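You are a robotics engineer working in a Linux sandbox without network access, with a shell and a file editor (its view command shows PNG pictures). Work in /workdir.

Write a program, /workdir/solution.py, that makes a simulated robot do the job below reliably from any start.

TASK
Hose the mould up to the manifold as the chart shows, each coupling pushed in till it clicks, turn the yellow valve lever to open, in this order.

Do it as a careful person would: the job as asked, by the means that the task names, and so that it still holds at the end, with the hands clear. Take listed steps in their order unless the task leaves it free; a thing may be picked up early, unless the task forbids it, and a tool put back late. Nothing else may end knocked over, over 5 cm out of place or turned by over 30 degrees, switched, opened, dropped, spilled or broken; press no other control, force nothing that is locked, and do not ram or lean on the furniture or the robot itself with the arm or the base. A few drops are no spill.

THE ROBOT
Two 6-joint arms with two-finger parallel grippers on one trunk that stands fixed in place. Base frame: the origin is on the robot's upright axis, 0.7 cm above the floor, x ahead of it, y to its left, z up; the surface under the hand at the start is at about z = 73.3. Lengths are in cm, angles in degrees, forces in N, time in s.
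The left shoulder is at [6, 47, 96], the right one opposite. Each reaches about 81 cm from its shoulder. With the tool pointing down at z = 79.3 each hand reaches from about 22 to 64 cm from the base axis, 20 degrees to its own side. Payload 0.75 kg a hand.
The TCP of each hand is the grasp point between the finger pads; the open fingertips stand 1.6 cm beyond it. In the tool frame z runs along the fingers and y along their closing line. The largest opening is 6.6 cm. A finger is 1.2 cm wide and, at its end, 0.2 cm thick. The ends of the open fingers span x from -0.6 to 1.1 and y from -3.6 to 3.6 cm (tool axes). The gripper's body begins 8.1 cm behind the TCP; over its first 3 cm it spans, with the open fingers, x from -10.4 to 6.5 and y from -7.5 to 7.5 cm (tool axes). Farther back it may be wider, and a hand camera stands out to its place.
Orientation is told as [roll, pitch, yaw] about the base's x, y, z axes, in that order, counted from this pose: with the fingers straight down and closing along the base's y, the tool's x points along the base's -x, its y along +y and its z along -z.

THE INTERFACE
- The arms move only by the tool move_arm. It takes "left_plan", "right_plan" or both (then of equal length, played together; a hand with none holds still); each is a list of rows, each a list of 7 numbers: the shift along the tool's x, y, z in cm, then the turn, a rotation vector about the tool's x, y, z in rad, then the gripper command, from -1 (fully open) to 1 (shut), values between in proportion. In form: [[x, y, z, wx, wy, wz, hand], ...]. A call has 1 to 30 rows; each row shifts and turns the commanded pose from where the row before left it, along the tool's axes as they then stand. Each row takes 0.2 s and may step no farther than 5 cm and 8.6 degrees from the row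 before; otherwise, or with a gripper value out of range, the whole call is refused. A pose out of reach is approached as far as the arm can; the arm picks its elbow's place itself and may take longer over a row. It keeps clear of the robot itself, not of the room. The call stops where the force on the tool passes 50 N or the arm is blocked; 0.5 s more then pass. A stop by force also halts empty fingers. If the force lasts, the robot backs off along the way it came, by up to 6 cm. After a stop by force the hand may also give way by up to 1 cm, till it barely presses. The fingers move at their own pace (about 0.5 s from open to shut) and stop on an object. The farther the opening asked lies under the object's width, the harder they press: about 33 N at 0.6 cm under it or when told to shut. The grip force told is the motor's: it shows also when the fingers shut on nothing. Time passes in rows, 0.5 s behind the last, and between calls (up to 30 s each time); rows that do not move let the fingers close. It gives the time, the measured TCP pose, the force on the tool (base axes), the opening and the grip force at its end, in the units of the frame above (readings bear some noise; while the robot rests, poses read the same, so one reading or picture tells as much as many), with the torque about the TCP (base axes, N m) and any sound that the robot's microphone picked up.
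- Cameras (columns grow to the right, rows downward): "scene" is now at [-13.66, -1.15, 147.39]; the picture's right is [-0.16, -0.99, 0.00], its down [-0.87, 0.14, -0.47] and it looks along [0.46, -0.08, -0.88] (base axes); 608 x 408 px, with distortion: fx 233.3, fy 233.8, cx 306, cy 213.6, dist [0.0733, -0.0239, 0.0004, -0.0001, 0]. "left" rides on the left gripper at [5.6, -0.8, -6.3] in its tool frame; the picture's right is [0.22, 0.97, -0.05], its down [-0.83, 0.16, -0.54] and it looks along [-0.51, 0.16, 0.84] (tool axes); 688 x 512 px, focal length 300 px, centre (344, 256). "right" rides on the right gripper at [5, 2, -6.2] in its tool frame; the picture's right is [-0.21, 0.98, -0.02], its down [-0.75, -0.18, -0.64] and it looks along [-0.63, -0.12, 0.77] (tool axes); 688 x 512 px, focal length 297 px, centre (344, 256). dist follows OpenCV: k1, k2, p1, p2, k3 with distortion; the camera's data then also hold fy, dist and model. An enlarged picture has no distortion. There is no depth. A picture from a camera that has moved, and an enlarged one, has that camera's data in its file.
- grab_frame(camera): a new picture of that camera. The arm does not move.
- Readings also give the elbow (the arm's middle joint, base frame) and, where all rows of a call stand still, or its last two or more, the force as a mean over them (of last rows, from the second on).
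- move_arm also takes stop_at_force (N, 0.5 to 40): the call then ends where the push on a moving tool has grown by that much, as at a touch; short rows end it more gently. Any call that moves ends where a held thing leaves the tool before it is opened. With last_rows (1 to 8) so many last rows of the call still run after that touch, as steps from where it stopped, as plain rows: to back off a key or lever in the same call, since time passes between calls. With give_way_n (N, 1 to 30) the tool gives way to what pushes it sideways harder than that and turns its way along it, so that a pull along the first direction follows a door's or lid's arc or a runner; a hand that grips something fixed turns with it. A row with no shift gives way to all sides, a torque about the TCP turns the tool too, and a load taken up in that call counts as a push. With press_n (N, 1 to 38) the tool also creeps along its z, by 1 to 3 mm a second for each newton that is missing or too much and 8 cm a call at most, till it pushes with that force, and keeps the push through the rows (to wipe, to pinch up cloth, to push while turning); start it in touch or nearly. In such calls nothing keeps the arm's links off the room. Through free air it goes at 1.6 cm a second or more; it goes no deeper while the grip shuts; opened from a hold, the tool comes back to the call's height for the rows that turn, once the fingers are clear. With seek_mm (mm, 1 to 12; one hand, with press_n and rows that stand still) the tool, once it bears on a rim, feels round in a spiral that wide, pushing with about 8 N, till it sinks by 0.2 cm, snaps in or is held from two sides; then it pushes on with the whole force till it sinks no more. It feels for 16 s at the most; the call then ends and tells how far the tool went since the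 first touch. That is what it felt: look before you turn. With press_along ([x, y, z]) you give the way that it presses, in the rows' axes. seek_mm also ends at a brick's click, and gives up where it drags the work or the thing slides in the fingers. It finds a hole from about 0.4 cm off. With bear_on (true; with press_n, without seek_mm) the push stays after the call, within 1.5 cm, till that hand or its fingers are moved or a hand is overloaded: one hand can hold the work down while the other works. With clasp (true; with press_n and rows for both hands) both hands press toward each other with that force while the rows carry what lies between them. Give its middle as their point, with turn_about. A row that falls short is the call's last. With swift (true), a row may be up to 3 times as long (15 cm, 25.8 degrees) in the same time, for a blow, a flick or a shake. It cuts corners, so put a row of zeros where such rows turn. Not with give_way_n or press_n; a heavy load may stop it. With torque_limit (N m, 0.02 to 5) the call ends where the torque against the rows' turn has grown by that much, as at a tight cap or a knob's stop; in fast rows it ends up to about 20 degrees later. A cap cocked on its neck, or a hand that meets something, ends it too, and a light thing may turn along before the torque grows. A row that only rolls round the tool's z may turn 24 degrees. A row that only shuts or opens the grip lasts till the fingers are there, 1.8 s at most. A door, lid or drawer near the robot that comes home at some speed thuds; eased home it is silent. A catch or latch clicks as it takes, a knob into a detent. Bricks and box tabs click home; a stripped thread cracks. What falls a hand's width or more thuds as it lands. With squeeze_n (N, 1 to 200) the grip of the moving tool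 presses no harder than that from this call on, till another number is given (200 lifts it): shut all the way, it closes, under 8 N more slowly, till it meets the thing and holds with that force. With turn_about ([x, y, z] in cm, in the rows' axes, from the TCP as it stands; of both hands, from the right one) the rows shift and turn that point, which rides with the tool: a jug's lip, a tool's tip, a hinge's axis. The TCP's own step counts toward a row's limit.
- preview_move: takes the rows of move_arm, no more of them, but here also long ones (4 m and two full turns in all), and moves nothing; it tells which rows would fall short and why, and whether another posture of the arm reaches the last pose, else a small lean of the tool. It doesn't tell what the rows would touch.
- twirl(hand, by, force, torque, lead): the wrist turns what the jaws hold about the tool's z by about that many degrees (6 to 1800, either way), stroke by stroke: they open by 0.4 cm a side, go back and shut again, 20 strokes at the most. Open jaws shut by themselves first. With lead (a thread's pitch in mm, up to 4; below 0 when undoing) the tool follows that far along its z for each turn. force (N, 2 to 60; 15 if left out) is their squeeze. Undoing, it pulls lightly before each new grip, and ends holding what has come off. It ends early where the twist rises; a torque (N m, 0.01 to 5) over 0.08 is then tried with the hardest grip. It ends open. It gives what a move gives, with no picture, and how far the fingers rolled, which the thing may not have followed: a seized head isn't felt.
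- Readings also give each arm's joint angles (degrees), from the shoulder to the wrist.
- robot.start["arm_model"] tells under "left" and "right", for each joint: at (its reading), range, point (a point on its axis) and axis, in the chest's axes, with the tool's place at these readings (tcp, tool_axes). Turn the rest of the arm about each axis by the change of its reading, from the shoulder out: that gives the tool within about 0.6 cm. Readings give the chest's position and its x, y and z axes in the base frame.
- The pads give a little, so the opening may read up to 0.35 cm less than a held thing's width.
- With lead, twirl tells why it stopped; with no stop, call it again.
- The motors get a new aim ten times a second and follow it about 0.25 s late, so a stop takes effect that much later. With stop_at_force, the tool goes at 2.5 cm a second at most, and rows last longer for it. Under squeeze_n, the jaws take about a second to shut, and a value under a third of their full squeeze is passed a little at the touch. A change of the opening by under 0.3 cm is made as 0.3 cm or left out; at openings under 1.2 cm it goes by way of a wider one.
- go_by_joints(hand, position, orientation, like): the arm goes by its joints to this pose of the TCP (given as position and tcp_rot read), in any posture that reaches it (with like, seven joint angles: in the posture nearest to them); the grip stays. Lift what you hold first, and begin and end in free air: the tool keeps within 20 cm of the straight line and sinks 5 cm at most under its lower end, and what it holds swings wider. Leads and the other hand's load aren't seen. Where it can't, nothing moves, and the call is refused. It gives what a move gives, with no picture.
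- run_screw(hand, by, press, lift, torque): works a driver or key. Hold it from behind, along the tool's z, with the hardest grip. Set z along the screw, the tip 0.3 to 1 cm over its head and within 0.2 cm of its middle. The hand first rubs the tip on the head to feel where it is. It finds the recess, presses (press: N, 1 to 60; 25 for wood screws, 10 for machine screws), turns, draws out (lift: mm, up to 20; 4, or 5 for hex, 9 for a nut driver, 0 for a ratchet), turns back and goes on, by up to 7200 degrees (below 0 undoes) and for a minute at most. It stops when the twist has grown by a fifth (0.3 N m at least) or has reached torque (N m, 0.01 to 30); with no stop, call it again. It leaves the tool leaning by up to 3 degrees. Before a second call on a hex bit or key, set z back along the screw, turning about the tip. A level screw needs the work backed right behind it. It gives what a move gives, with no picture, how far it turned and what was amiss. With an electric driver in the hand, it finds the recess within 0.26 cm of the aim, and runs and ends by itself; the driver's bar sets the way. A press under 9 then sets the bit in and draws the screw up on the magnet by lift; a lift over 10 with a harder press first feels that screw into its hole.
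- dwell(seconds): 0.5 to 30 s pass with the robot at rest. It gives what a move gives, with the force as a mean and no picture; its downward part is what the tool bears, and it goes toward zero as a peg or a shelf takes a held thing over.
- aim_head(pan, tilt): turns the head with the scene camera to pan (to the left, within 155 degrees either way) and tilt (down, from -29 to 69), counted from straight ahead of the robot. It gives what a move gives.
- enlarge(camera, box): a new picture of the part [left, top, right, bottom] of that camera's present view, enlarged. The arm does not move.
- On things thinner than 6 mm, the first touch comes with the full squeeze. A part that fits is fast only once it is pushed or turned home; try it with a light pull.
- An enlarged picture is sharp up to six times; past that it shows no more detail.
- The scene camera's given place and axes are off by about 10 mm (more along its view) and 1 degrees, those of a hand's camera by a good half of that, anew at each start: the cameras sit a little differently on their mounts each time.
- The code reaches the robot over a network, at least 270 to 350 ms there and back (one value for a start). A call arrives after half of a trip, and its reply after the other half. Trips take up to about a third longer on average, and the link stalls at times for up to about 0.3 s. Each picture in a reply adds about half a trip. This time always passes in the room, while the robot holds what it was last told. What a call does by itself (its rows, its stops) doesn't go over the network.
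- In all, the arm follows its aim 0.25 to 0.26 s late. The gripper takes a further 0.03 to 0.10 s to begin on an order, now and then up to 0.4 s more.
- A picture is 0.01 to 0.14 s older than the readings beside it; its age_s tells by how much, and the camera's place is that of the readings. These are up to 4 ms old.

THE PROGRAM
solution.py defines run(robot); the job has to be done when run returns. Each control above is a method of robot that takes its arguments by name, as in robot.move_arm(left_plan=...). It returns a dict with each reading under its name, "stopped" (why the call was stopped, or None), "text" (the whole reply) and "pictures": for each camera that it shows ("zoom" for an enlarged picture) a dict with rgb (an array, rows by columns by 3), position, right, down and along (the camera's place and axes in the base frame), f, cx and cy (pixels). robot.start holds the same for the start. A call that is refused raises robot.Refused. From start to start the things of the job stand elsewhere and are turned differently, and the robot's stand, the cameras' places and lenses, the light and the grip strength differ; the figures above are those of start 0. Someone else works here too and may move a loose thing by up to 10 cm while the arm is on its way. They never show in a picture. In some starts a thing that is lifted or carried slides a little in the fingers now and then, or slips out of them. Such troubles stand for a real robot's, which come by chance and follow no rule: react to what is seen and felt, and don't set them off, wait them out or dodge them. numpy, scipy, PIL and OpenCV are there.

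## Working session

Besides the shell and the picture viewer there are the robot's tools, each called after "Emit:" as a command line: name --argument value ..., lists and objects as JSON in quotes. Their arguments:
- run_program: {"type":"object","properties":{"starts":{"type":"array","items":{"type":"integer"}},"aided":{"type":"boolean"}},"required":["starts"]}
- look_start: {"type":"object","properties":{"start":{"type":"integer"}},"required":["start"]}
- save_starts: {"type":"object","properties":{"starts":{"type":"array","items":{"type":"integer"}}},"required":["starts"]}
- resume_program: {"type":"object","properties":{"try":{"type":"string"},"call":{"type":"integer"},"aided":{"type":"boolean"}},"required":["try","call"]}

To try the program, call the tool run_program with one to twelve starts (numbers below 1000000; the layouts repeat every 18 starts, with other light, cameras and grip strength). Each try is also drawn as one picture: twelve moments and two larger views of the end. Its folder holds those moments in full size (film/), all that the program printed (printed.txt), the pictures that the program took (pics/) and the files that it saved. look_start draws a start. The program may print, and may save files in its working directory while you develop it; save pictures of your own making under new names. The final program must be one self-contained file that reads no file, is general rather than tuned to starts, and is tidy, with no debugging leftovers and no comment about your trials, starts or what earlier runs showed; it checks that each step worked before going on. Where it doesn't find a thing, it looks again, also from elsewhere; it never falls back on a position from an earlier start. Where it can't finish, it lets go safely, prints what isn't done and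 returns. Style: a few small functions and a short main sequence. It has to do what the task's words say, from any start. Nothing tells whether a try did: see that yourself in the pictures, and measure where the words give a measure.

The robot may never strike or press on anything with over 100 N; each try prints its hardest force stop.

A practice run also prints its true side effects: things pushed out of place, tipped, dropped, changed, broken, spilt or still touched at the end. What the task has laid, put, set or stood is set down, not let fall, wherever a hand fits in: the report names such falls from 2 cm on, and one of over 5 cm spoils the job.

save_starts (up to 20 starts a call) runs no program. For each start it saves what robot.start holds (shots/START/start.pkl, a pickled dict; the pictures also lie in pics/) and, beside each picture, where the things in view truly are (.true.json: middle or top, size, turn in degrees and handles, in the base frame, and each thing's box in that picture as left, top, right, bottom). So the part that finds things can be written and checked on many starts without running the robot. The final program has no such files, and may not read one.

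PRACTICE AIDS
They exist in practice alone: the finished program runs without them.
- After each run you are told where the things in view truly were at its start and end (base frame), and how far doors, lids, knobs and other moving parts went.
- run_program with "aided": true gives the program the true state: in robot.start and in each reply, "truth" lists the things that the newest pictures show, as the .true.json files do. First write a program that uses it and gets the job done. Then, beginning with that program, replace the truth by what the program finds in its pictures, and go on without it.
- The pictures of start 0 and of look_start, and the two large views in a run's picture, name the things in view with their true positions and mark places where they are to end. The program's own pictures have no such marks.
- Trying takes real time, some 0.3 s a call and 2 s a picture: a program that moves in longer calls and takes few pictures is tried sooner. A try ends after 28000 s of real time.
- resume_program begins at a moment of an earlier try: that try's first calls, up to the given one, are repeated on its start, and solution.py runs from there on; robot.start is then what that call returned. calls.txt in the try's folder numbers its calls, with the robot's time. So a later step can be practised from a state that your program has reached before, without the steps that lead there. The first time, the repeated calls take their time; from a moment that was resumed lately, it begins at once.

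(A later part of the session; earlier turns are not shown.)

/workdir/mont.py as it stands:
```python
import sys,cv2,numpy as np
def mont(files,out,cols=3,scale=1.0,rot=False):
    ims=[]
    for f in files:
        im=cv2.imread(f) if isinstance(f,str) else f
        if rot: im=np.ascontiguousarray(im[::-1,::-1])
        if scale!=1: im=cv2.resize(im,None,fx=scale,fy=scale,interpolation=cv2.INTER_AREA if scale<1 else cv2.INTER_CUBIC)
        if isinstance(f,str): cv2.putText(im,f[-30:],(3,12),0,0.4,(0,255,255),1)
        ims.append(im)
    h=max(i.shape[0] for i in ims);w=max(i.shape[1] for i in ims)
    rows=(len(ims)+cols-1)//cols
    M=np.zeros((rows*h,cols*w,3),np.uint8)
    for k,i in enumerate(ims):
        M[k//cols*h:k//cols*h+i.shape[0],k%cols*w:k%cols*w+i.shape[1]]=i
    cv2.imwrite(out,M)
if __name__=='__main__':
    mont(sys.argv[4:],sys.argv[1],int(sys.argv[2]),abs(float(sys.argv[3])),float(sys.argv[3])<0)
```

Emit:
run_program --starts '[0]' --aided true

```text
start 0: the program ran to its end; ended at 75 s after 68 calls; force stops 0; side effects: none; picture: runs/003_start0/film.png
truly, at the start (base frame, cm): black hose middle [27.0, 6.3, 73.8]; black coupling middle [27.6, 19.1, 74.2], turned -30.0 degrees; black coupling middle [40.2, 8.0, 74.2], turned -58.0 degrees; red hose middle [38.7, -10.9, 73.8]; red coupling middle [49.1, -1.0, 74.2], turned -100.0 degrees; red coupling middle [51.1, -21.8, 74.2], turned -90.0 degrees; blue hose middle [31.9, -35.4, 73.8]; blue coupling middle [41.2, -28.0, 74.2], turned -95.0 degrees; blue coupling middle [43.7, -43.7, 74.2], turned -99.0 degrees; yellow valve lever middle [54.1, 10.2, 83.3], turned to 0.0 degrees (shut 0.0, open 90.0); steel mould middle [63.0, -14.8, 78.6], turned -66.0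 degrees
truly, at the end (base frame, cm): black hose middle [27.0, 6.3, 73.8]; black coupling middle [27.6, 19.1, 74.2], turned -30.0 degrees; black coupling middle [40.2, 8.0, 74.2], turned -58.0 degrees; red hose middle [38.7, -10.9, 73.8]; red coupling middle [49.1, -1.0, 74.2], turned -100.0 degrees; red coupling middle [51.1, -21.8, 74.2], turned -90.0 degrees; blue hose middle [31.9, -35.4, 73.8]; blue coupling middle [41.2, -28.0, 74.2], turned -95.0 degrees; blue coupling middle [43.7, -43.7, 74.2], turned -99.0 degrees; steel mould middle [63.0, -14.8, 78.6], turned -66.0 degrees; hose chart middle [71.5, 30.0, 87.5], turned -67.0 degrees
truly, parts that move: yellow valve lever turns from 0 (shut) to 90 (open) degrees: 0 at the start, 0 to 0 on the way, 0 at the end
 -0.4, 24.7] F [7.9, 4.6, 0.1] op 6.6 None []
raw [0.  0.  0.2 0.  0.  0. ] right 47.5 [51.71, -19.97, 81.3] [-0.1, -0.4, 24.7] F [3.2, 1.8, 1.1] op 6.6 None []
raw [0.  0.  0.2 0.  0.  0. ] right 48.6 [51.79, -19.92, 81.28] [0.0, -0.7, 24.7] F [6.1, 3.2, 2.7] op 6.6 None []
raw [0.2 0.  0.  0.  0.  0. ] right 49.6 [51.6, -20.01, 80.95] [0.0, -0.5, 24.7] F [7.7, 5.6, 0.9] op 6.6 None []
raw [0.2 0.  0.  0.  0.  0. ] right 50.7 [51.38, -20.15, 80.69] [-0.1, -0.2, 24.7] F [10.0, 6.3, -0.5] op 6.6 None []
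raw [0.2 0.  0.  0.  0.  0. ] right 51.7 [51.06, -20.33, 80.24] [-0.1, 0.3, 24.7] F [13.5, 7.7, -2.9] op 6.6 None []
raw [0.2 0.  0.  0.  0.  0. ] right 52.8 [50.75, -20.51, 79.82] [-0.2, 0.7, 24.7] F [16.1, 8.9, -5.1] op 6.6 None []
raw [0.2 0.  0.  0.  0.  0. ] right 53.8 [50.59, -20.6, 79.84] [-0.2, 0.7, 24.7] F [16.4, 9.8, -5.2] op 6.6 None []
raw [0.2 0.  0.  0.  0.  0. ] right 54.9 [50.44, -20.7, 79.84] [-0.2, 0.7, 24.7] F [15.4, 8.7, -6.1] op 6.6 None []
raw [0.2 0.  0.  0.  0.  0. ] right 55.9 [50.24, -20.8, 80.0] [-0.2, 0.6, 24.7] F [15.6, 8.9, -4.7] op 6.6 None []
raw [0.2 0.  0.  0.  0.  0. ] right 57.1 [50.11, -20.88, 79.97] [-0.2, 0.6, 24.7] F [15.6, 9.2, -5.9] op 6.6 None []
raw [-0.2  0.   0.   0.   0.   0. ] right 58.1 [50.11, -20.88, 79.96] [-0.2, 0.6, 24.7] F [3.9, 1.7, -5.6] op 6.6 None []
raw [-0.2  0.   0.   0.   0.   0. ] right 59.1 [50.28, -20.77, 80.19] [-0.1, 0.4, 24.7] F [-4.8, -3.6, -3.2] op 6.6 None []
raw [-0.2  0.   0.   0.   0.   0. ] right 60.2 [50.55, -20.59, 80.57] [-0.1, 0.0, 24.7] F [-7.4, -3.3, -1.3] op 6.6 None []
raw [-0.2  0.   0.   0.   0.   0. ] right 61.3 [50.86, -20.42, 80.94] [-0.1, -0.4, 24.7] F [-11.2, -6.5, 1.1] op 6.6 None []
raw [-0.2  0.   0.   0.   0.   0. ] right 62.3 [50.96, -20.37, 81.12] [0.0, -0.5, 24.7] F [-13.2, -6.4, 0.7] op 6.6 None []
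raw [-0.2  0.   0.   0.   0.   0. ] right 63.4 [51.11, -20.28, 81.18] [0.0, -0.6, 24.7] F [-12.8, -8.3, 1.6] op 6.6 None []
raw [-0.2  0.   0.   0.   0.   0. ] right 64.4 [51.36, -20.1, 81.15] [0.0, -0.7, 24.7] F [-13.0, -8.2, 2.3] op 6.6 None []
raw [-0.2  0.   0.   0.   0.   0. ] right 65.6 [51.56, -20.01, 81.14] [0.0, -0.6, 24.7] F [-13.7, -8.5, 1.8] op 6.6 None []
go [ 41.2 -28.   80. ] right 67.4 [41.32, -27.83, 79.23] [-0.4, 0.9, -4.7] F [10.2, 5.6, -5.9] op 6.6 None []
go [40  8 90] left 71.5 [39.92, 8.2, 90.07] [0.2, -0.2, 4.7] F [-11.1, 12.1, -2.0] op 6.6 None []
go [45  8 81] left 73.7 [45.1, 8.08, 80.83] [0.2, 0.0, 5.0] F [-11.6, 12.8, 2.2] op 6.6 None []
```

```bash
cd /workdir; ls runs/003_start0 runs/003_start0/*/; cut -c1-700 runs/003_start0/printed.txt | head -120
```

```text
runs/003_start0:
calls.txt
film
film.png
pics
printed.txt
solution.py

runs/003_start0/film/:
00_0s.png
01_7s.png
02_13s.png
03_18s.png
04_23s.png
05_34s.png
06_39s.png
07_50s.png
08_55s.png
09_60s.png
10_72s.png
11_75s.png

runs/003_start0/pics/:
000_left.json
000_left.png
000_right.json
000_right.png
000_scene.json
000_scene.png
005_scene.json
005_scene.png
006_zoom.json
006_zoom.png
007_zoom.json
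007_zoom.png
013_right.json
013_right.png
015_right.json
015_right.png
016_zoom.json
016_zoom.png
074_right.json
074_right.png
075_zoom.json
075_zoom.png
078_left.json
078_left.png
080_left.json
080_left.png
081_zoom.json
081_zoom.png
[{'name': 'black hose', 'centre': [27.0, 6.3, 73.8], 'corners': [[38.2, 6.8, 74.2], [26.4, 17.0, 74.2], [21.2, 6.1, 73.7], [27.6, 0.6, 73.7]], 'top_z': 74.2}, {'name': 'black coupling', 'centre': [27.6, 19.1, 74.2], 'size': [1.8, 1.8, 5.2], 'yaw': -30.0, 'tilt': 90, 'foot_top_z': [73.3, 75.1]}, {'name': 'black coupling', 'centre': [40.2, 8.0, 74.2], 'size': [1.8, 1.8, 5.2], 'yaw': -58.0, 'tilt': 90, 'foot_top_z': [73.3, 75.1]}, {'name': 'red hose', 'centre': [38.7, -10.9, 73.8], 'corners': [[48.7, -21.8, 74.2], [46.7, -0.6, 74.2], [33.9, -4.4, 73.7], [39.0, -20.8, 73.7]], 'top_z': 74.2}, {'name': 'red coupling', 'centre': [49.1, -1.0, 74.2], 'size': [1.8, 1.8, 5.2], 'yaw': -100.0, 'tilt': 90
go [ 30  35 105] left 2.7 [30.06, 34.9, 105.09] [-0.2, 0.4, 0.0] F [8.4, -5.3, 4.2] op 6.6 None []
time: 2.7
left_position: [30.06, 34.9, 105.09]
left_tcp_rot: [-0.2, 0.4, 0.0]
left_wrist_force: [8.4, -5.3, 4.2]
left_torque: [0.18, 0.07, 0.02]
left_opening: 6.6
left_grasp_force: 0.0
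left_joint angles: [26.4, -16.7, 0.0, 109.4, 0.4, 87.6, 26.4]
left_elbow: [3.39, 48.3, 126.38]
right_position: [32.21, -14.35, 105.75]
right_tcp_rot: [-0.6, 0.6, 0.3]
right_wrist_force: [2.0, 2.6, 1.6]
right_torque: [-0.1, 0.0, -0.03]
right_opening: 6.6
right_grasp_force: 0.1
right_joint angles: [51.2, 12.3, 0.0, 74.5, 0.1, 94.1, 50.8]
right_elbow: [13.69, -37.5, 123.99]
left joints allow a turn about the tool's z of: [200.0, -140.0]
chest position: [-0.01, 0.0, 96.01]
chest axes: [[1.0, 0.0, 0.0], [0.0, 1.0, 0.0], [0.0, 0.0, 1.0]]
head pan, tilt: [-9.3, 62.1] dict_keys(['stopped', 'text', 'time', 'left_position', 'left_tcp_rot', 'left_wrist_force', 'left_torque', 'left_opening', 'left_grasp_force', 'left_joint angles', 'left_elbow', 'right_position', 'right_tcp_rot', 'right_wrist_force', 'right_torque', 'right_opening', 'right_grasp_force', 'right_joint angles', 'right_elbow', "left joints allow a turn about the tool's z of", 'chest position', 'chest axes', 'head pan, tilt', 'truth', 'pictures'])
go [ 30 -35 105] right 5.0 [30.1, -34.8, 105.03] [0.4, 0.4, 0.0] F [7.8, 4.0, 4.5] op 6.6 None []
time: 6.5
left_position: [29.99, 34.94, 105.07]
left_tcp_rot: [-0.2, 0.4, 0.0]
left_wrist_force: [8.2, -4.2, 4.9]
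left_torque: [0.2, 0.15, 0.03]
left_opening: 6.6
left_grasp_force: 0.0
left_joint angles: [26.4, -16.9, 0.0, 109.6, 0.4, 87.6, 26.3]
left_elbow: [3.32, 48.28, 126.41]
right_position: [30.07, -34.81, 104.99]
right_tcp_rot: [0.4, 0.5, 0.0]
right_wrist_force: [8.2, 4.4, 4.5]
right_torque: [-0.21, 0.22, -0.01]
right_opening: 6.6
right_grasp_force: 0.1
right_joint angles: [26.4, -16.7, 0.0, 109.5, 0.6, 87.5, 26.3]
right_elbow: [3.41, -48.29, 126.39]
chest position: [-0.01, 0.0, 96.01]
chest axes: [[1.0, 0.0, 0.0], [0.0, 1.0, 0.0], [0.0, 0.0, 1.0]]
head pan, tilt: [0.0, 45.0] []
taken dict_keys(['stopped', 'text', 'taken', 'truth', 'pictures'])
2.08 times; it has an f, cx and cy of its own {'position': array([-1.1500e+01,  1.0000e-02,  1.4984e+02]), 'right': array([ 5.e-04, -1.e+00,  0.e+00]), 'down': array([-7.073e-01, -4.000e-04, -7.069e-01]), 'along': array([ 7.069e-01,  4.000e-04, -7.073e-01]), 'f': 484.9, 'cx': 315.7, 'cy': 232.1, 'age_s': 0.1, 'rgb': (410, 608, 3)}
5.56 times; it has an f, cx and cy of its own {'position': array([-1.1500e+01,  1.0000e-02,  1.4984e+02]), 'right': array([ 5.e-04, -1.e+00,  0.e+00]), 'down': array([-7.073e-01, -4.000e-04, -7.069e-01]), 'along': array([ 7.069e-01,  4.000e-04, -7.073e-01]), 'f': 1296.3, 'cx': 199.6, 'cy': 307.3, 'age_s': 0.089, 'rgb': (410, 608, 3)}
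go [ 44.73 -22.93  86.  ] right 10.7 [44.34, -23.52, 86.09] [-0.2, 0.4, 23.6] F [-9.2, -5.3, 1.7] op 6.6 None []
raw [0 0 0 0 0 0] right 11.8 [44.39, -23.47, 86.04] [-0.2, 0.4, 23.6] F [-10.0, -5.9, 2.3] op 6.6 None []
raw [0 0 0 0 0 0] right 12.8 [44.39, -23.47, 86.04] [-0.2, 0.4, 23.6] F [-9.2, -7.0, 2.0] op 6.6 None []
raw [0 0 0 0 0 0] right 13.9 [44.39, -23.47, 86.04] [-0.2, 0.4, 23.6] F [-9.1, -5.9, 1.4] op 6.6 None []
go [ 51.12 -20.09  81.  ] right 16.1 [51.33, -19.8, 81.21] [-0.1, -0.3, 24.1] F [-13.3, -7.0, 1.2] op 6.6 None []
2.00 times; it has an f, cx and cy of its own {'position': array([ 46.  , -19.96,  87.24]), 'right': array([-0.2038,  0.9787,  0.0227]), 'down': array([0.7539, 0.1421, 0.6415]), 'along': array([ 0.6246,  0.1479, -0.7668]), 'f': 593.5, 'cx': 344.0, 'cy': 256.0, 'age_s': 0.086, 'rgb': (512, 688, 3)}
raw [0.  0.2 0.  0.  0.  0. ] right 18.1 [51.52, -19.67, 81.22] [-0.1, -0.4, 24.1] F [-13.5, -8.9, 0.9] op 6.6 None []
raw [0.  0.2 0.  0.  0.  0. ] right 19.2 [51.4, -19.45, 81.24] [-0.1, -0.4, 24.2] F [-8.0, -5.7, 1.3] op 6.6 None []
raw [0.  0.2 0.  0.  0.  0. ] right 20.2 [51.34, -19.35, 81.24] [-0.1, -0.4, 24.2] F [-11.4, -7.5, 2.2] op 6.6 None []
raw [0.  0.2 0.  0.  0.  0. ] right 21.3 [51.23, -19.12, 81.18] [-0.1, -0.4, 24.2] F [-14.3, -9.5, 1.3] op 6.6 None []
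raw [0.  0.2 0.  0.  0.  0. ] right 22.3 [51.14, -18.96, 81.13] [-0.1, -0.4, 24.2] F [-13.1, -7.6, 1.9] op 6.6 None []
raw [0.  0.2 0.  0.  0.  0. ] right 23.4 [51.05, -18.73, 81.2] [0.0, -0.4, 24.3] F [-13.8, -8.1, 1.5] op 6.6 None []
raw [ 0.  -0.2  0.   0.   0.   0. ] right 24.4 [51.05, -18.73, 81.2] [0.0, -0.4, 24.3] F [-4.1, -4.2, 2.4] op 6.6 None []
raw [ 0.  -0.2  0.   0.   0.   0. ] right 25.5 [51.08, -18.77, 81.2] [0.0, -0.4, 24.2] F [-8.1, -5.1, 1.2] op 6.6 None []
raw [ 0.  -0.2  0.   0.   0.   0. ] right 26.5 [51.19, -18.98, 81.21] [0.0, -0.4, 24.1] F [-4.2, -2.0, 1.6] op 6.6 None []
raw [ 0.  -0.2  0.   0.   0.   0. ] right 27.6 [51.3, -19.18, 81.2] [-0.1, -0.4, 24.1] F [-3.2, -1.6, 2.0] op 6.6 None []
raw [ 0.  -0.2  0.   0.   0.   0. ] right 28.6 [51.42, -19.36, 81.2] [-0.1, -0.4, 24.1] F [-3.6, -2.7, 2.9] op 6.6 None []
raw [ 0.  -0.2  0.   0.   0.   0. ] right 29.7 [51.53, -19.52, 81.13] [-0.1, -0.4, 24.1] F [6.4, 4.2, 2.5] op 6.6 None []
raw [ 0.  -0.2  0.   0.   0.   0. ] right 30.7 [51.61, -19.7, 81.12] [-0.1, -0.4, 24.1] F [6.6, 4.1, 2.4] op 6.6 None []
raw [ 0.  -0.2  0.   0.   0.   0. ] right 31.8 [51.65, -19.91, 81.06] [-0.1, -0.3, 24.2] F [7.4, 5.0, 1.5] op 6.6 None []
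raw [ 0.   0.  -0.2  0.   0.   0. ] right 32.8 [51.65, -19.91, 81.05] [-0.1, -0.3, 24.2] F [1.3, 0.9, -0.9] op 6.6 None []
raw [ 0.   0.  -0.2  0.   0.   0. ] right 33.9 [51.6, -19.94, 81.05] [-0.1, -0.1, 24.2] F [0.9, 0.6, -1.1] op 6.6 None []
raw [ 0.   0.  -0.2  0.   0.   0. ] right 34.9 [51.55, -19.96, 81.07] [-0.1, 0.1, 24.2] F [1.2, 0.3, -2.8] op 6.6 None []
raw [ 0.   0.  -0.2  0.   0.   0. ] right 36.0 [51.56, -19.96, 81.07] [-0.1, 0.1, 24.7] F [7.3, 4.7, -3.6] op 6.6 None []
raw [ 0.   0.  -0.2  0.   0.   0. ] right 37.0 [51.52, -19.98, 81.07] [-0.1, 0.2, 24.7] F [8.5, 5.3, -4.5] op 6.6 None []
raw [ 0.   0.  -0.2  0.   0.   0. ] right 38.0 [51.46, -20.02, 81.05] [-0.1, 0.4, 24.7] F [10.9, 6.5, -6.5] op 6.6 None []
raw [ 0.   0.  -0.2  0.   0.   0. ] right 39.1 [51.37, -20.05, 81.06] [-0.2, 0.7, 24.7] F [8.2, 5.0, -6.5] op 6.6 None []
raw [ 0.   0.  -0.2  0.   0.   0. ] right 40.1 [51.37, -20.15, 81.3] [-0.2, 0.8, 24.7] F [8.2, 5.0, -6.2] op 6.6 None []
raw [0.  0.  0.2 0.  0.  0. ] right 41.2 [51.36, -20.15, 81.3] [-0.2, 0.8, 24.7] F [10.2, 5.5, -4.8] op 6.6 None []
raw [0.  0.  0.2 0.  0.  0. ] right 42.3 [51.39, -20.13, 81.3] [-0.2, 0.7, 24.7] F [11.6, 6.2, -4.2] op 6.6 None []
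raw [0.  0.  0.2 0.  0.  0. ] right 43.4 [51.43, -20.1, 81.31] [-0.1, 0.5, 24.7] F [7.4, 5.1, -2.6] op 6.6 None []
raw [0.  0.  0.2 0.  0.  0. ] right 44.4 [51.57, -20.04, 81.32] [-0.1, 0.1, 24.7] F [9.7, 6.1, -0.5] op 6.6 None []
raw [0.  0.  0.2 0.  0.  0. ] right 45.5 [51.62, -20.0, 81.3] [-0.1, -0.2, 24.7] F [9.1, 5.5, 1.1] op 6.6 None []
raw [0.  0.  0.2 0.  0.  0. ] right 46.5 [51.7, -19.98, 81.3] [-0.1, -0.4, 24.7] F [7.9, 4.6, 0.1] op 6.6 None []
raw [0.  0.  0.2 0.  0.  0. ] right 47.5 [51.71, -19.97, 81.3] [-0.1, -0.4, 24.7] F [3.2, 1.8, 1.1] op 6.6 None []
raw [0.  0.  0.2 0.  0.  0. ] right 48.6 [51.79, -19.92, 81.28] [0.0, -0.7, 24.7] F [6.1, 3.2, 2.7] op 6.6 None []
raw [0.2 0.  0.  0.  0.  0. ] right 49.6 [51.6, -20.01, 80.95] [0.0, -0.5, 24.7] F [7.7, 5.6, 0.9] op 6.6 None []
raw [0.2 0.  0.  0.  0.  0. ] right 50.7 [51.38, -20.15, 80.69] [-0.1, -0.2, 24.7] F [10.0, 6.3, -0.5] op 6.6 None []
raw [0.2 0.  0.  0.  0.  0. ] right 51.7 [51.06, -20.33, 80.24] [-0.1, 0.3, 24.7] F [13.5, 7.7, -2.9] op 6.6 None []
raw [0.2 0.  0.  0.  0.  0. ] right 52.8 [50.75, -20.51, 79.82] [-0.2, 0.7, 24.7] F [16.1, 8.9, -5.1] op 6.6 None []
raw [0.2 0.  0.  0.  0.  0. ] right 53.8 [50.59, -20.6, 79.84] [-0.2, 0.7, 24.7] F [16.4, 9.8, -5.2] op 6.6 None []
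raw [0.2 0.  0.  0.  0.  0. ] right 54.9 [50.44, -20.7, 79.84] [-0.2, 0.7, 24.7] F [15.4, 8.7, -6.1] op 6.6 None []
raw [0.2 0.  0.  0.  0.  0. ] right 55.9 [50.24, -20.8, 80.0] [-0.2, 0.6, 24.7] F [15.6, 8.9, -4.7] op 6.6 None []
raw [0.2 0.  0.  0.  0.  0. ] right 57.1 [50.11, -20.88, 79.97] [-0.2, 0.6, 24.7] F [15.6, 9.2, -5.9] op 6.6 None []
raw [-0.2  0.   0.   0.   0.   0. ] right 58.1 [50.11, -20.88, 79.96] [-0.2, 0.6, 24.7] F [3.9, 1.7, -5.6] op 6.6 None []
raw [-0.2  0.   0.   0.   0.   0. ] right 59.1 [50.28, -20.77, 80.19] [-0.1, 0.4, 24.7] F [-4.8, -3.6, -3.2] op 6.6 None []
raw [-0.2  0.   0.   0.   0.   0. ] right 60.2 [50.55, -20.59, 80.57] [-0.1, 0.0, 24.7] F [-7.4, -3.3, -1.3] op 6.6 None []
raw [-0.2  0.   0.   0.   0.   0. ] right 61.3 [50.86, -20.42, 80.94] [-0.1, -0.4, 24.7] F [-11.2, -6.5, 1.1] op 6.6 None []
raw [-0.2  0.   0.   0.   0.   0. ] right 62.3 [50.96, -20.37, 81.12] [0.0, -0.5, 24.7] F [-13.2, -6.4, 0.7] op 6.6 None []
raw [-0.2  0.   0.   0.   0.   0. ] right 63.4 [51.11, -20.28, 81.18] [0.0, -0.6, 24.7] F [-12.8, -8.3, 1.6] op 6.6 None []
raw [-0.2  0.   0.   0.   0.   0. ] right 64.4 [51.36, -20.1, 81.15] [0.0, -0.7, 24.7] F [-13.0, -8.2, 2.3] op 6.6 None []
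raw [-0.2  0.   0.   0.   0.   0. ] right 65.6 [51.56, -20.01, 81.14] [0.0, -0.6, 24.7] F [-13.7, -8.5, 1.8] op 6.6 None []
go [ 41.2 -28.   80. ] right 67.4 [41.32, -27.83, 79.23] [-0.4, 0.9, -4.7] F [10.2, 5.6, -5.9] op 6.6 None []
go [40  8 90] left 71.5 [39.92, 8.2, 90.07] [0.2, -0.2, 4.7] F [-11.1, 12.1, -2.0] op 6.6 None []
go [45  8 81] left 73.7 [45.1, 8.08, 80.83] [0.2, 0.0, 5.0] F [-11.6, 12.8, 2.2] op 6.6 None []
```

View /workdir/runs/003_start0/film.png

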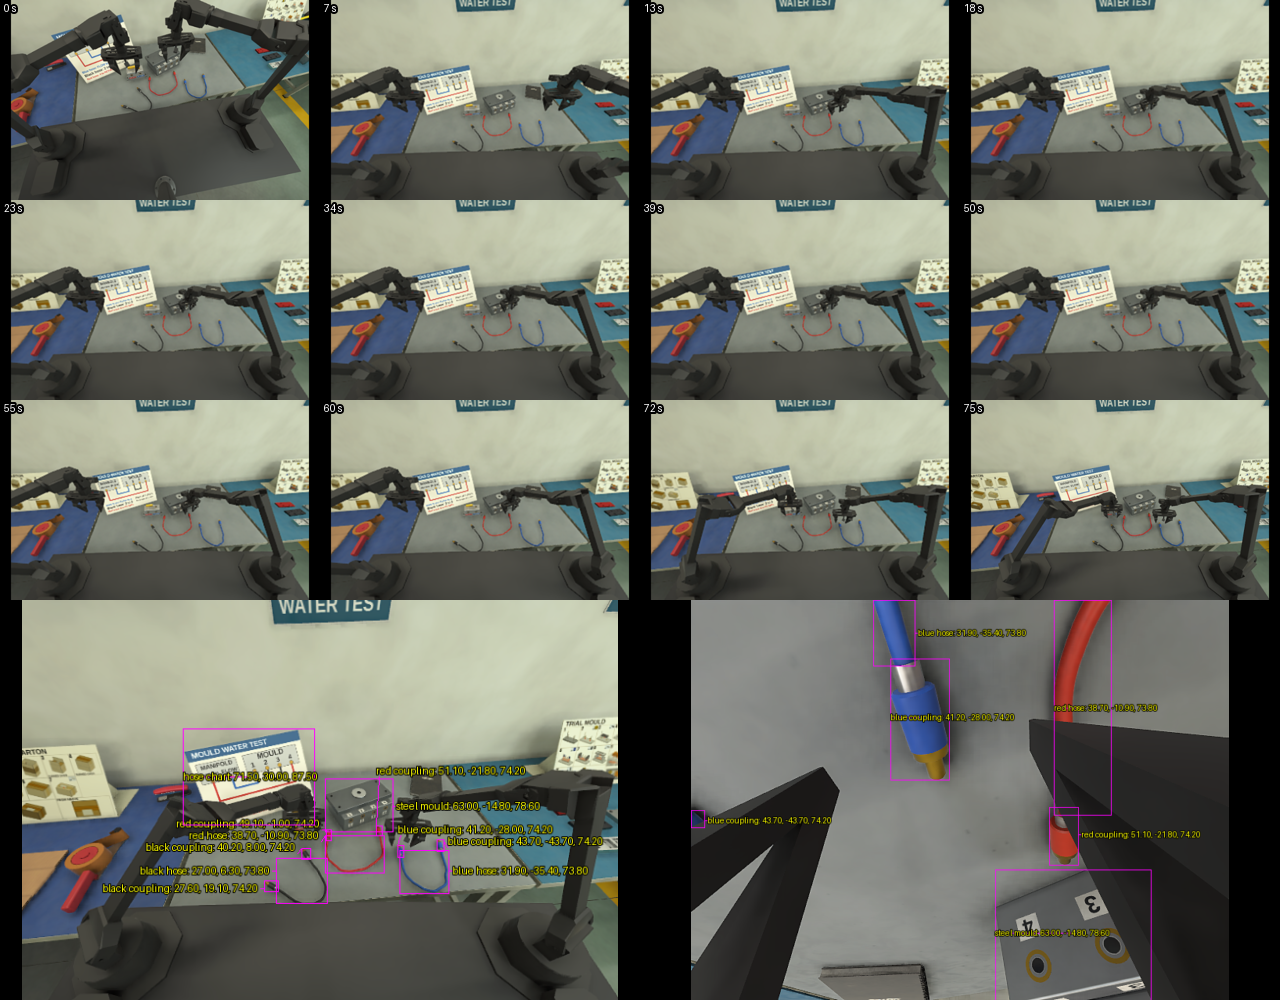

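```bash
cd /workdir; P=runs/003_start0/pics; python mont.py tmp/a.png 2 1 $P/006_zoom.png $P/007_zoom.png; python mont.py tmp/b.png 3 -0.9 $P/013_right.png $P/015_right.png $P/075_zoom.png $P/078_left.png $P/080_left.png $P/081_zoom.png
```

```text
(no output)
```

View /workdir/tmp/a.png

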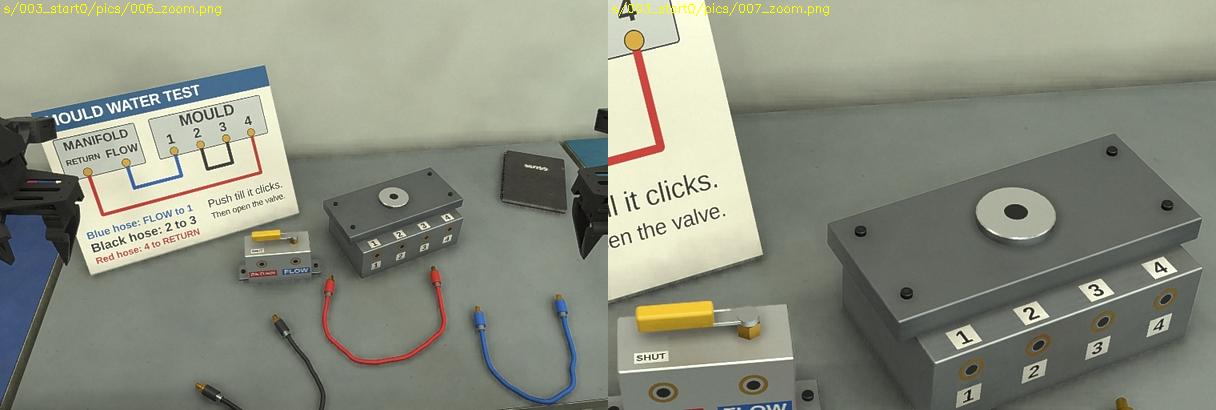

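View /workdir/tmp/b.png

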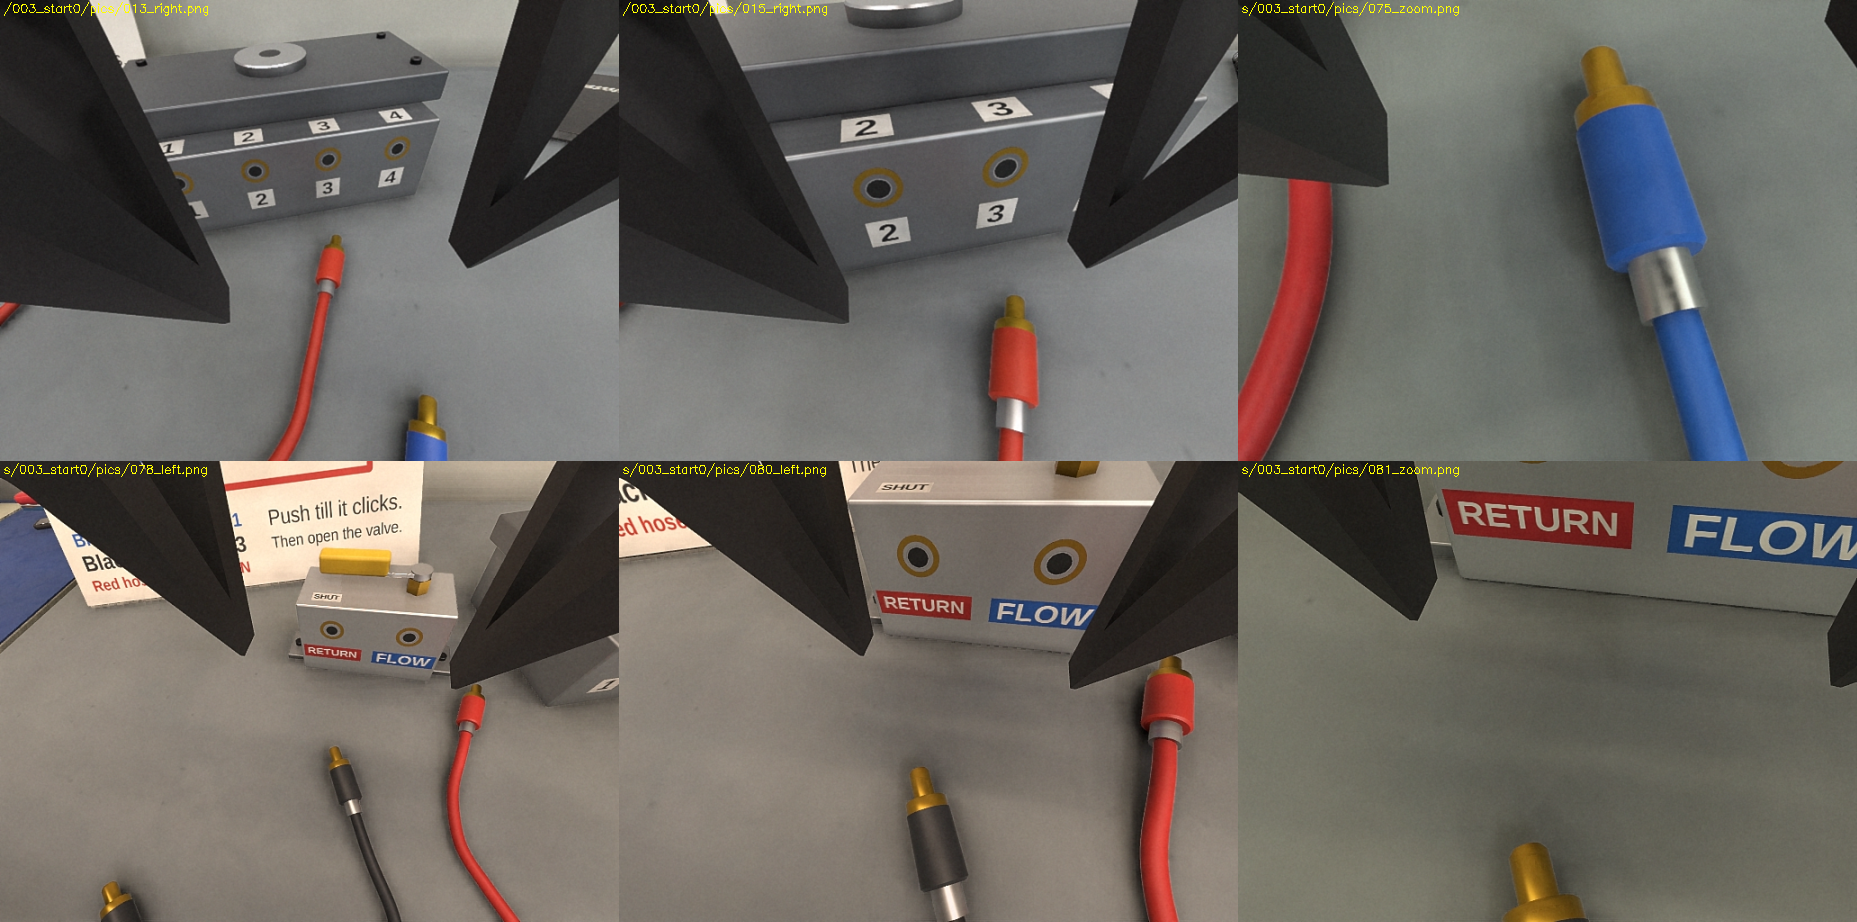

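```bash
cd /workdir; head -c 600 runs/003_start0/calls.txt; cat > kin.py <<'E'
import numpy as np, cv2, pickle
from scipy.spatial.transform import Rotation as Rot
DOWN = np.diag([-1.0, 1.0, -1.0])
def rpy(r,p,y): return Rot.from_euler('xyz',[r,p,y],degrees=True).as_matrix()@DOWN
def ik(h,p,R):
    s=np.array([6,47 if h=='left' else -47,96.01]); U,F,H=30.59,30.0,19.97
    w=p-H*R[:,2]-s; r=np.hypot(w[0],w[1]); d=np.linalg.norm(w)
    q1=np.arctan2(w[1],w[0])
    a=np.arctan2(r,w[2])-np.arccos(np.clip((U*U+d*d-F*F)/(2*U*d),-1,1))
    b=np.pi-np.arccos(np.clip((U*U+F*F-d*d)/(2*U*F),-1,1))
    M=Rot.from_euler('ZY',[q1,a+b]).as_matrix().T@R
    e=Rot.from_matrix(M).as_euler('ZYZ')
    return np.degrees([q1,a,b,*e])
def fk(h,q):
    q=np.radians(q); s=np.array([6,47 if h=='left' else -47,96.01]); U,F,H=30.59,30.0,19.97
    A=Rot.from_euler('ZY',q[:2]).as_matrix(); B=Rot.from_euler('ZY',[q[0],q[1]+q[2]]).as_matrix()
    R=B@Rot.from_euler('ZYZ',q[3:]).as_matrix()
    return s+U*A[:,2]+F*B[:,2]+H*R[:,2],R
class Bot:
    def __init__(s,robot):
        s.r=robot; s.last=robot.start; s.grip={'left':-1,'right':-1}; s.log=[]
        s.cmd={h:s.pose(h) for h in s.grip}; s.truth=robot.start.get('truth')
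    def pose(s,h):
        return np.array(s.last[h+'_position']), rpy(*s.last[h+'_tcp_rot'])
    def show(s,h,tag=''):
        l=s.last
        print(tag,h[0],l['time'],l[h+'_position'],l[h+'_tcp_rot'],'F',l[h+'_wrist_force'],'op',l[h+'_opening'],l['stopped'] or '',{k:v for k,v in l.items() if not k.startswith(('left','right','chest','head')) and k not in('text','time','truth','pictures','stopped')} or '')
        s.log.append((h,tag,s.cmd[h],{k:v for k,v in l.items() if k!='pictures'}))
    def go(s,h,p,R,step=3,hold=0,tag='go',**k):
        p0,R0=s.cmd[h]; p=np.array(p,float)
        w=Rot.from_matrix(R0.T@R).as_rotvec()
        n=int(max(1,np.ceil(np.linalg.norm(p-p0)/step),np.ceil(np.degrees(np.linalg.norm(w))/7)))
        rows=[[*map(float,(R0@Rot.from_rotvec(w*i/n).as_matrix()).T@(p-p0)/n),*map(float,w/n),s.grip[h]] for i in range(n)]+[[0]*6+[s.grip[h]]]*hold
        for i in range(0,len(rows),30):
            s.last=s.r.move_arm(**{h+'_plan':rows[i:i+30]},**k)
        s.cmd[h]=(p,R)
        s.show(h,f'{tag} {np.round(p,2)}')
    def jaws(s,h,w):
        s.grip[h]=float(1-2*w/6.6); s.go(h,*s.cmd[h],tag='jaws')
    def pic(s,c,box=None):
        r=s.r.enlarge(camera=c,box=box) if box else s.r.grab_frame(camera=c)
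        s.truth=r.get('truth'); p=list(r['pictures'].values())[0]
        s.log.append((c,'pic',{k:v for k,v in p.items() if k!='rgb'},{**{k:v for k,v in s.last.items() if k!='pictures'},'truth':s.truth}))
        return p
    def near(s,name,p):
        c=[t for t in s.truth if t['name']==name]
        return min(c,key=lambda t:np.linalg.norm(np.array(t['centre'])-p)) if c else None
    def save(s): pickle.dump(s.log,open('log.pkl','wb'))
E
cat > e2.py <<'E'
def run(robot):
    b=Bot(robot); rng=np.random.default_rng(0)
    print(robot.preview_move(right_plan=[[-60,0,0,0,0,0,-1]])['text'])
    print(robot.preview_move(right_plan=[[0,0,0,0,0,0,-1]])['text'])
    b.go('left',[30,35,105],rpy(0,0,0))
    h='right'
    b.go(h,[40,-15,85],rpy(0,-10,10),hold=2)
    print(robot.preview_move(right_plan=[[0,0,0,0,0,0,-1]])['text'])
    q0=ik(h,*b.cmd[h])
    for i in range(40):
        b.go(h,*fk(h,q0+rng.uniform(-1.5,1.5,6)),hold=1,tag='id')
    a=np.radians(24); u=np.array([np.cos(a),np.sin(a),0]); v=np.array([-u[1],u[0],0])
    c=np.array([63,-14.8,78])
    for d,l,z,o in [(24,0,4,(0,-25,24)),(24,-5,10,(0,-15,34)),(22,5,6,(10,-25,0)),(16,-3,2,(-10,-20,24)),(14,3,2,(0,-20,24)),(13,-6,2,(0,-10,24))]:
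        b.go(h,c-u*d+v*l+[0,0,z],rpy(*o),hold=3); b.pic(h)
    b.go(h,[41.2,-28,82],rpy(0,0,-5),hold=3)
    for w in (0,1.8,3,4.5):
        b.jaws(h,w); b.pic(h)
    R=rpy(0,-10,-5)
    b.go(h,[41.2,-28,77],R,hold=3); b.pic(h)
    b.go(h,[41.2,-28,75.2],R,hold=3); b.pic(h)
    b.jaws(h,0); b.pic(h); print(b.near('blue coupling',b.pose(h)[0]))
    b.go(h,[41.2,-28,83],R,hold=3); b.pic(h); print(b.near('blue coupling',b.pose(h)[0]))
    b.pic('scene',[230,90,430,225])
    b.go(h,[42,0,83],rpy(15,-10,5),hold=3); b.pic(h); print(b.near('blue coupling',b.pose(h)[0]))
    b.go(h,[45,5,78],rpy(25,-10,5),hold=3); b.pic(h); print(b.near('blue coupling',b.pose(h)[0]))
    b.pic('scene',[200,90,430,245])
    b.save()
E
cat kin.py e2.py > solution.py; python -c "
from kin import *
print(ik('right',np.array([32.21,-14.35,105.75]),rpy(-.6,.6,.3)),ik('left',np.array([27.68,8.35,105.62]),rpy(1,.5,-.2)))"
```

```text
1 2.7 s move_arm
2 5.0 s move_arm
3 6.5 s aim_head
4 6.9 s grab_frame
5 7.4 s enlarge
6 7.9 s enlarge
7 10.7 s move_arm
8 11.8 s move_arm
9 12.8 s move_arm
10 13.9 s move_arm
11 14.2 s grab_frame
12 16.1 s move_arm
13 16.4 s grab_frame
14 16.9 s enlarge
15 18.1 s move_arm
16 19.2 s move_arm
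17 20.2 s move_arm
18 21.3 s move_arm
19 22.3 s move_arm
20 23.4 s move_arm
21 24.4 s move_arm
22 25.5 s move_arm
23 26.5 s move_arm
24 27.6 s move_arm
25 28.6 s move_arm
26 29.7 s move_arm
27 30.7 s move_arm
28 31.8 s move_arm
29 32.8 s move_arm
30 33.9 s move_arm
31 34.9 s move_arm
32 36.0 s move_arm
33 3[5.12024123e+01 2.35225773e+01 6.33059123e+01 8.74454729e-02
 9.40155308e+01 5.09047517e+01] [-6.07360643e+01  2.90160390e+01  5.55791948e+01  5.69582960e-02
  9.65213527e+01 -6.05257833e+01]
```

Emit:
run_program --starts '[0]' --aided true

```text
start 0: the program ran to its end; ended at 100 s after 80 calls; force stops 0; side effects: wt blue hose a is still touched; picture: runs/004_start0/film.png
truly, at the start (base frame, cm): black hose middle [27.0, 6.3, 73.8]; black coupling middle [27.6, 19.1, 74.2], turned -30.0 degrees; black coupling middle [40.2, 8.0, 74.2], turned -58.0 degrees; red hose middle [38.7, -10.9, 73.8]; red coupling middle [49.1, -1.0, 74.2], turned -100.0 degrees; red coupling middle [51.1, -21.8, 74.2], turned -90.0 degrees; blue hose middle [31.9, -35.4, 73.8]; blue coupling middle [41.2, -28.0, 74.2], turned -95.0 degrees; blue coupling middle [43.7, -43.7, 74.2], turned -99.0 degrees; yellow valve lever middle [54.1, 10.2, 83.3], turned to 0.0 degrees (shut 0.0, open 90.0); steel mould middle [63.0, -14.8, 78.6], turned -66.0 degrees
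truly, at the end (base frame, cm): black hose middle [27.0, 6.3, 73.8]; black coupling middle [27.6, 19.1, 74.2], turned -30.0 degrees; black coupling middle [40.2, 8.0, 74.2], turned -58.0 degrees; red hose middle [38.7, -10.9, 73.8]; red coupling middle [49.1, -1.0, 74.2], turned -100.0 degrees; red coupling middle [51.1, -21.8, 74.2], turned -90.0 degrees; blue hose middle [33.9, -6.9, 74.6]; blue coupling middle [44.6, 5.9, 76.8], turned -78.0 degrees; blue coupling middle [38.2, -24.8, 74.2], turned -150.0 degrees; yellow valve lever middle [54.1, 10.2, 83.3], turned to 0.0 degrees (shut 0.0, open 90.0); steel mould middle [63.0, -14.8, 78.6], turned -66.0 degrees; hose chart middle [71.5, 30.0, 87.5], turned -67.0 degrees
truly, parts that move: yellow valve lever turns from 0 (shut) to 90 (open) degrees: 0 at the start, 0 to 0 on the way, 0 at the end
6, -8.6, 9.8] F [7.2, 7.9, -3.7] op 6.6  
id [ 39.53 -14.93  85.13] r 55.6 [39.29, -15.13, 84.64] [-0.4, -8.8, 9.8] F [-1.2, -0.4, -2.4] op 6.6  
id [ 40.87 -15.2   85.23] r 56.9 [40.57, -15.33, 85.13] [1.1, -9.7, 7.0] F [-5.9, -5.8, 0.6] op 6.6  
go [ 41.07 -24.56  82.  ] r 59.1 [41.1, -24.26, 81.63] [0.1, -24.1, 23.6] F [8.9, 7.4, -6.5] op 6.6  
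go [ 43.11 -29.13  88.  ] r 61.7 [42.65, -29.27, 87.14] [0.8, -13.7, 33.9] F [-1.1, 0.5, -7.8] op 6.6  
go [ 40.87 -19.18  84.  ] r 64.7 [40.8, -19.32, 84.21] [9.9, -24.7, 0.2] F [-5.0, -5.3, 3.8] op 6.6  
go [ 49.6  -24.05  80.  ] r 67.5 [49.31, -24.13, 80.17] [-9.5, -19.9, 23.8] F [-8.7, -4.7, 3.1] op 6.6  
go [ 48.99 -17.75  80.  ] r 70.1 [48.93, -17.79, 80.22] [-0.1, -19.9, 23.8] F [-9.6, -6.7, 3.3] op 6.6  
go [ 53.56 -25.57  80.  ] r 72.9 [53.5, -25.6, 80.19] [0.2, -10.1, 23.7] F [-9.3, -4.9, 2.5] op 6.6  
go [ 41.2 -28.   82. ] r 75.8 [41.3, -27.99, 81.59] [-0.1, 0.7, -4.8] F [9.0, 3.7, -6.5] op 6.6  
jaws [ 41.2 -28.   82. ] r 77.3 [41.18, -27.95, 81.65] [-0.1, 0.7, -4.9] F [10.6, 6.1, -4.7] op 0.0  
jaws [ 41.2 -28.   82. ] r 79.5 [41.2, -28.0, 81.66] [-0.3, 0.6, -5.0] F [1.1, 0.0, 0.5] op 1.8  
jaws [ 41.2 -28.   82. ] r 81.2 [41.17, -27.92, 81.66] [-0.1, 0.7, -4.8] F [1.2, -0.2, 0.6] op 3.01  
jaws [ 41.2 -28.   82. ] r 83.0 [41.19, -27.96, 81.66] [-0.2, 0.6, -4.8] F [0.7, 0.7, 1.3] op 4.5  
go [ 41.2 -28.   77. ] r 85.4 [41.56, -27.62, 77.52] [0.6, -10.3, -5.3] F [2.6, 1.3, 4.7] op 4.5  
go [ 41.2 -28.   75.2] r 87.5 [41.47, -27.64, 75.83] [0.7, -10.3, -5.4] F [2.0, 2.2, 4.4] op 4.5  
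jaws [ 41.2 -28.   75.2] r 89.3 [41.48, -27.72, 75.79] [0.6, -10.3, -5.1] F [1.1, 0.0, 7.4] op 1.67  
{'name': 'blue coupling', 'centre': [41.2, -27.3, 74.2], 'size': [1.8, 1.8, 5.2], 'yaw': -90.0, 'tilt': 90, 'foot_top_z': [73.2, 75.2]}
go [ 41.2 -28.   83. ] r 91.9 [40.67, -28.12, 82.21] [-0.5, -8.6, -5.1] F [0.0, -0.1, -7.9] op 1.67  
{'name': 'blue coupling', 'centre': [40.4, -27.7, 80.6], 'size': [1.8, 1.8, 5.2], 'yaw': -90.0, 'tilt': 88, 'foot_top_z': [79.5, 81.7]}
go [42.  0. 83.] r 96.4 [41.89, -0.25, 83.01] [14.5, -9.7, 5.2] F [-7.6, -10.3, 0.4] op 1.67  
{'name': 'blue coupling', 'centre': [41.5, 0.6, 81.6], 'size': [1.8, 1.8, 5.2], 'yaw': -78.0, 'tilt': 91, 'foot_top_z': [80.5, 82.7]}
go [45.  5. 78.] r 99.0 [44.94, 4.91, 78.02] [24.3, -9.7, 5.2] F [-13.4, -14.8, 3.5] op 1.64  
{'name': 'blue coupling', 'centre': [44.6, 5.9, 76.8], 'size': [1.8, 1.8, 5.2], 'yaw': -78.0, 'tilt': 91, 'foot_top_z': [75.6, 78.0]}
```

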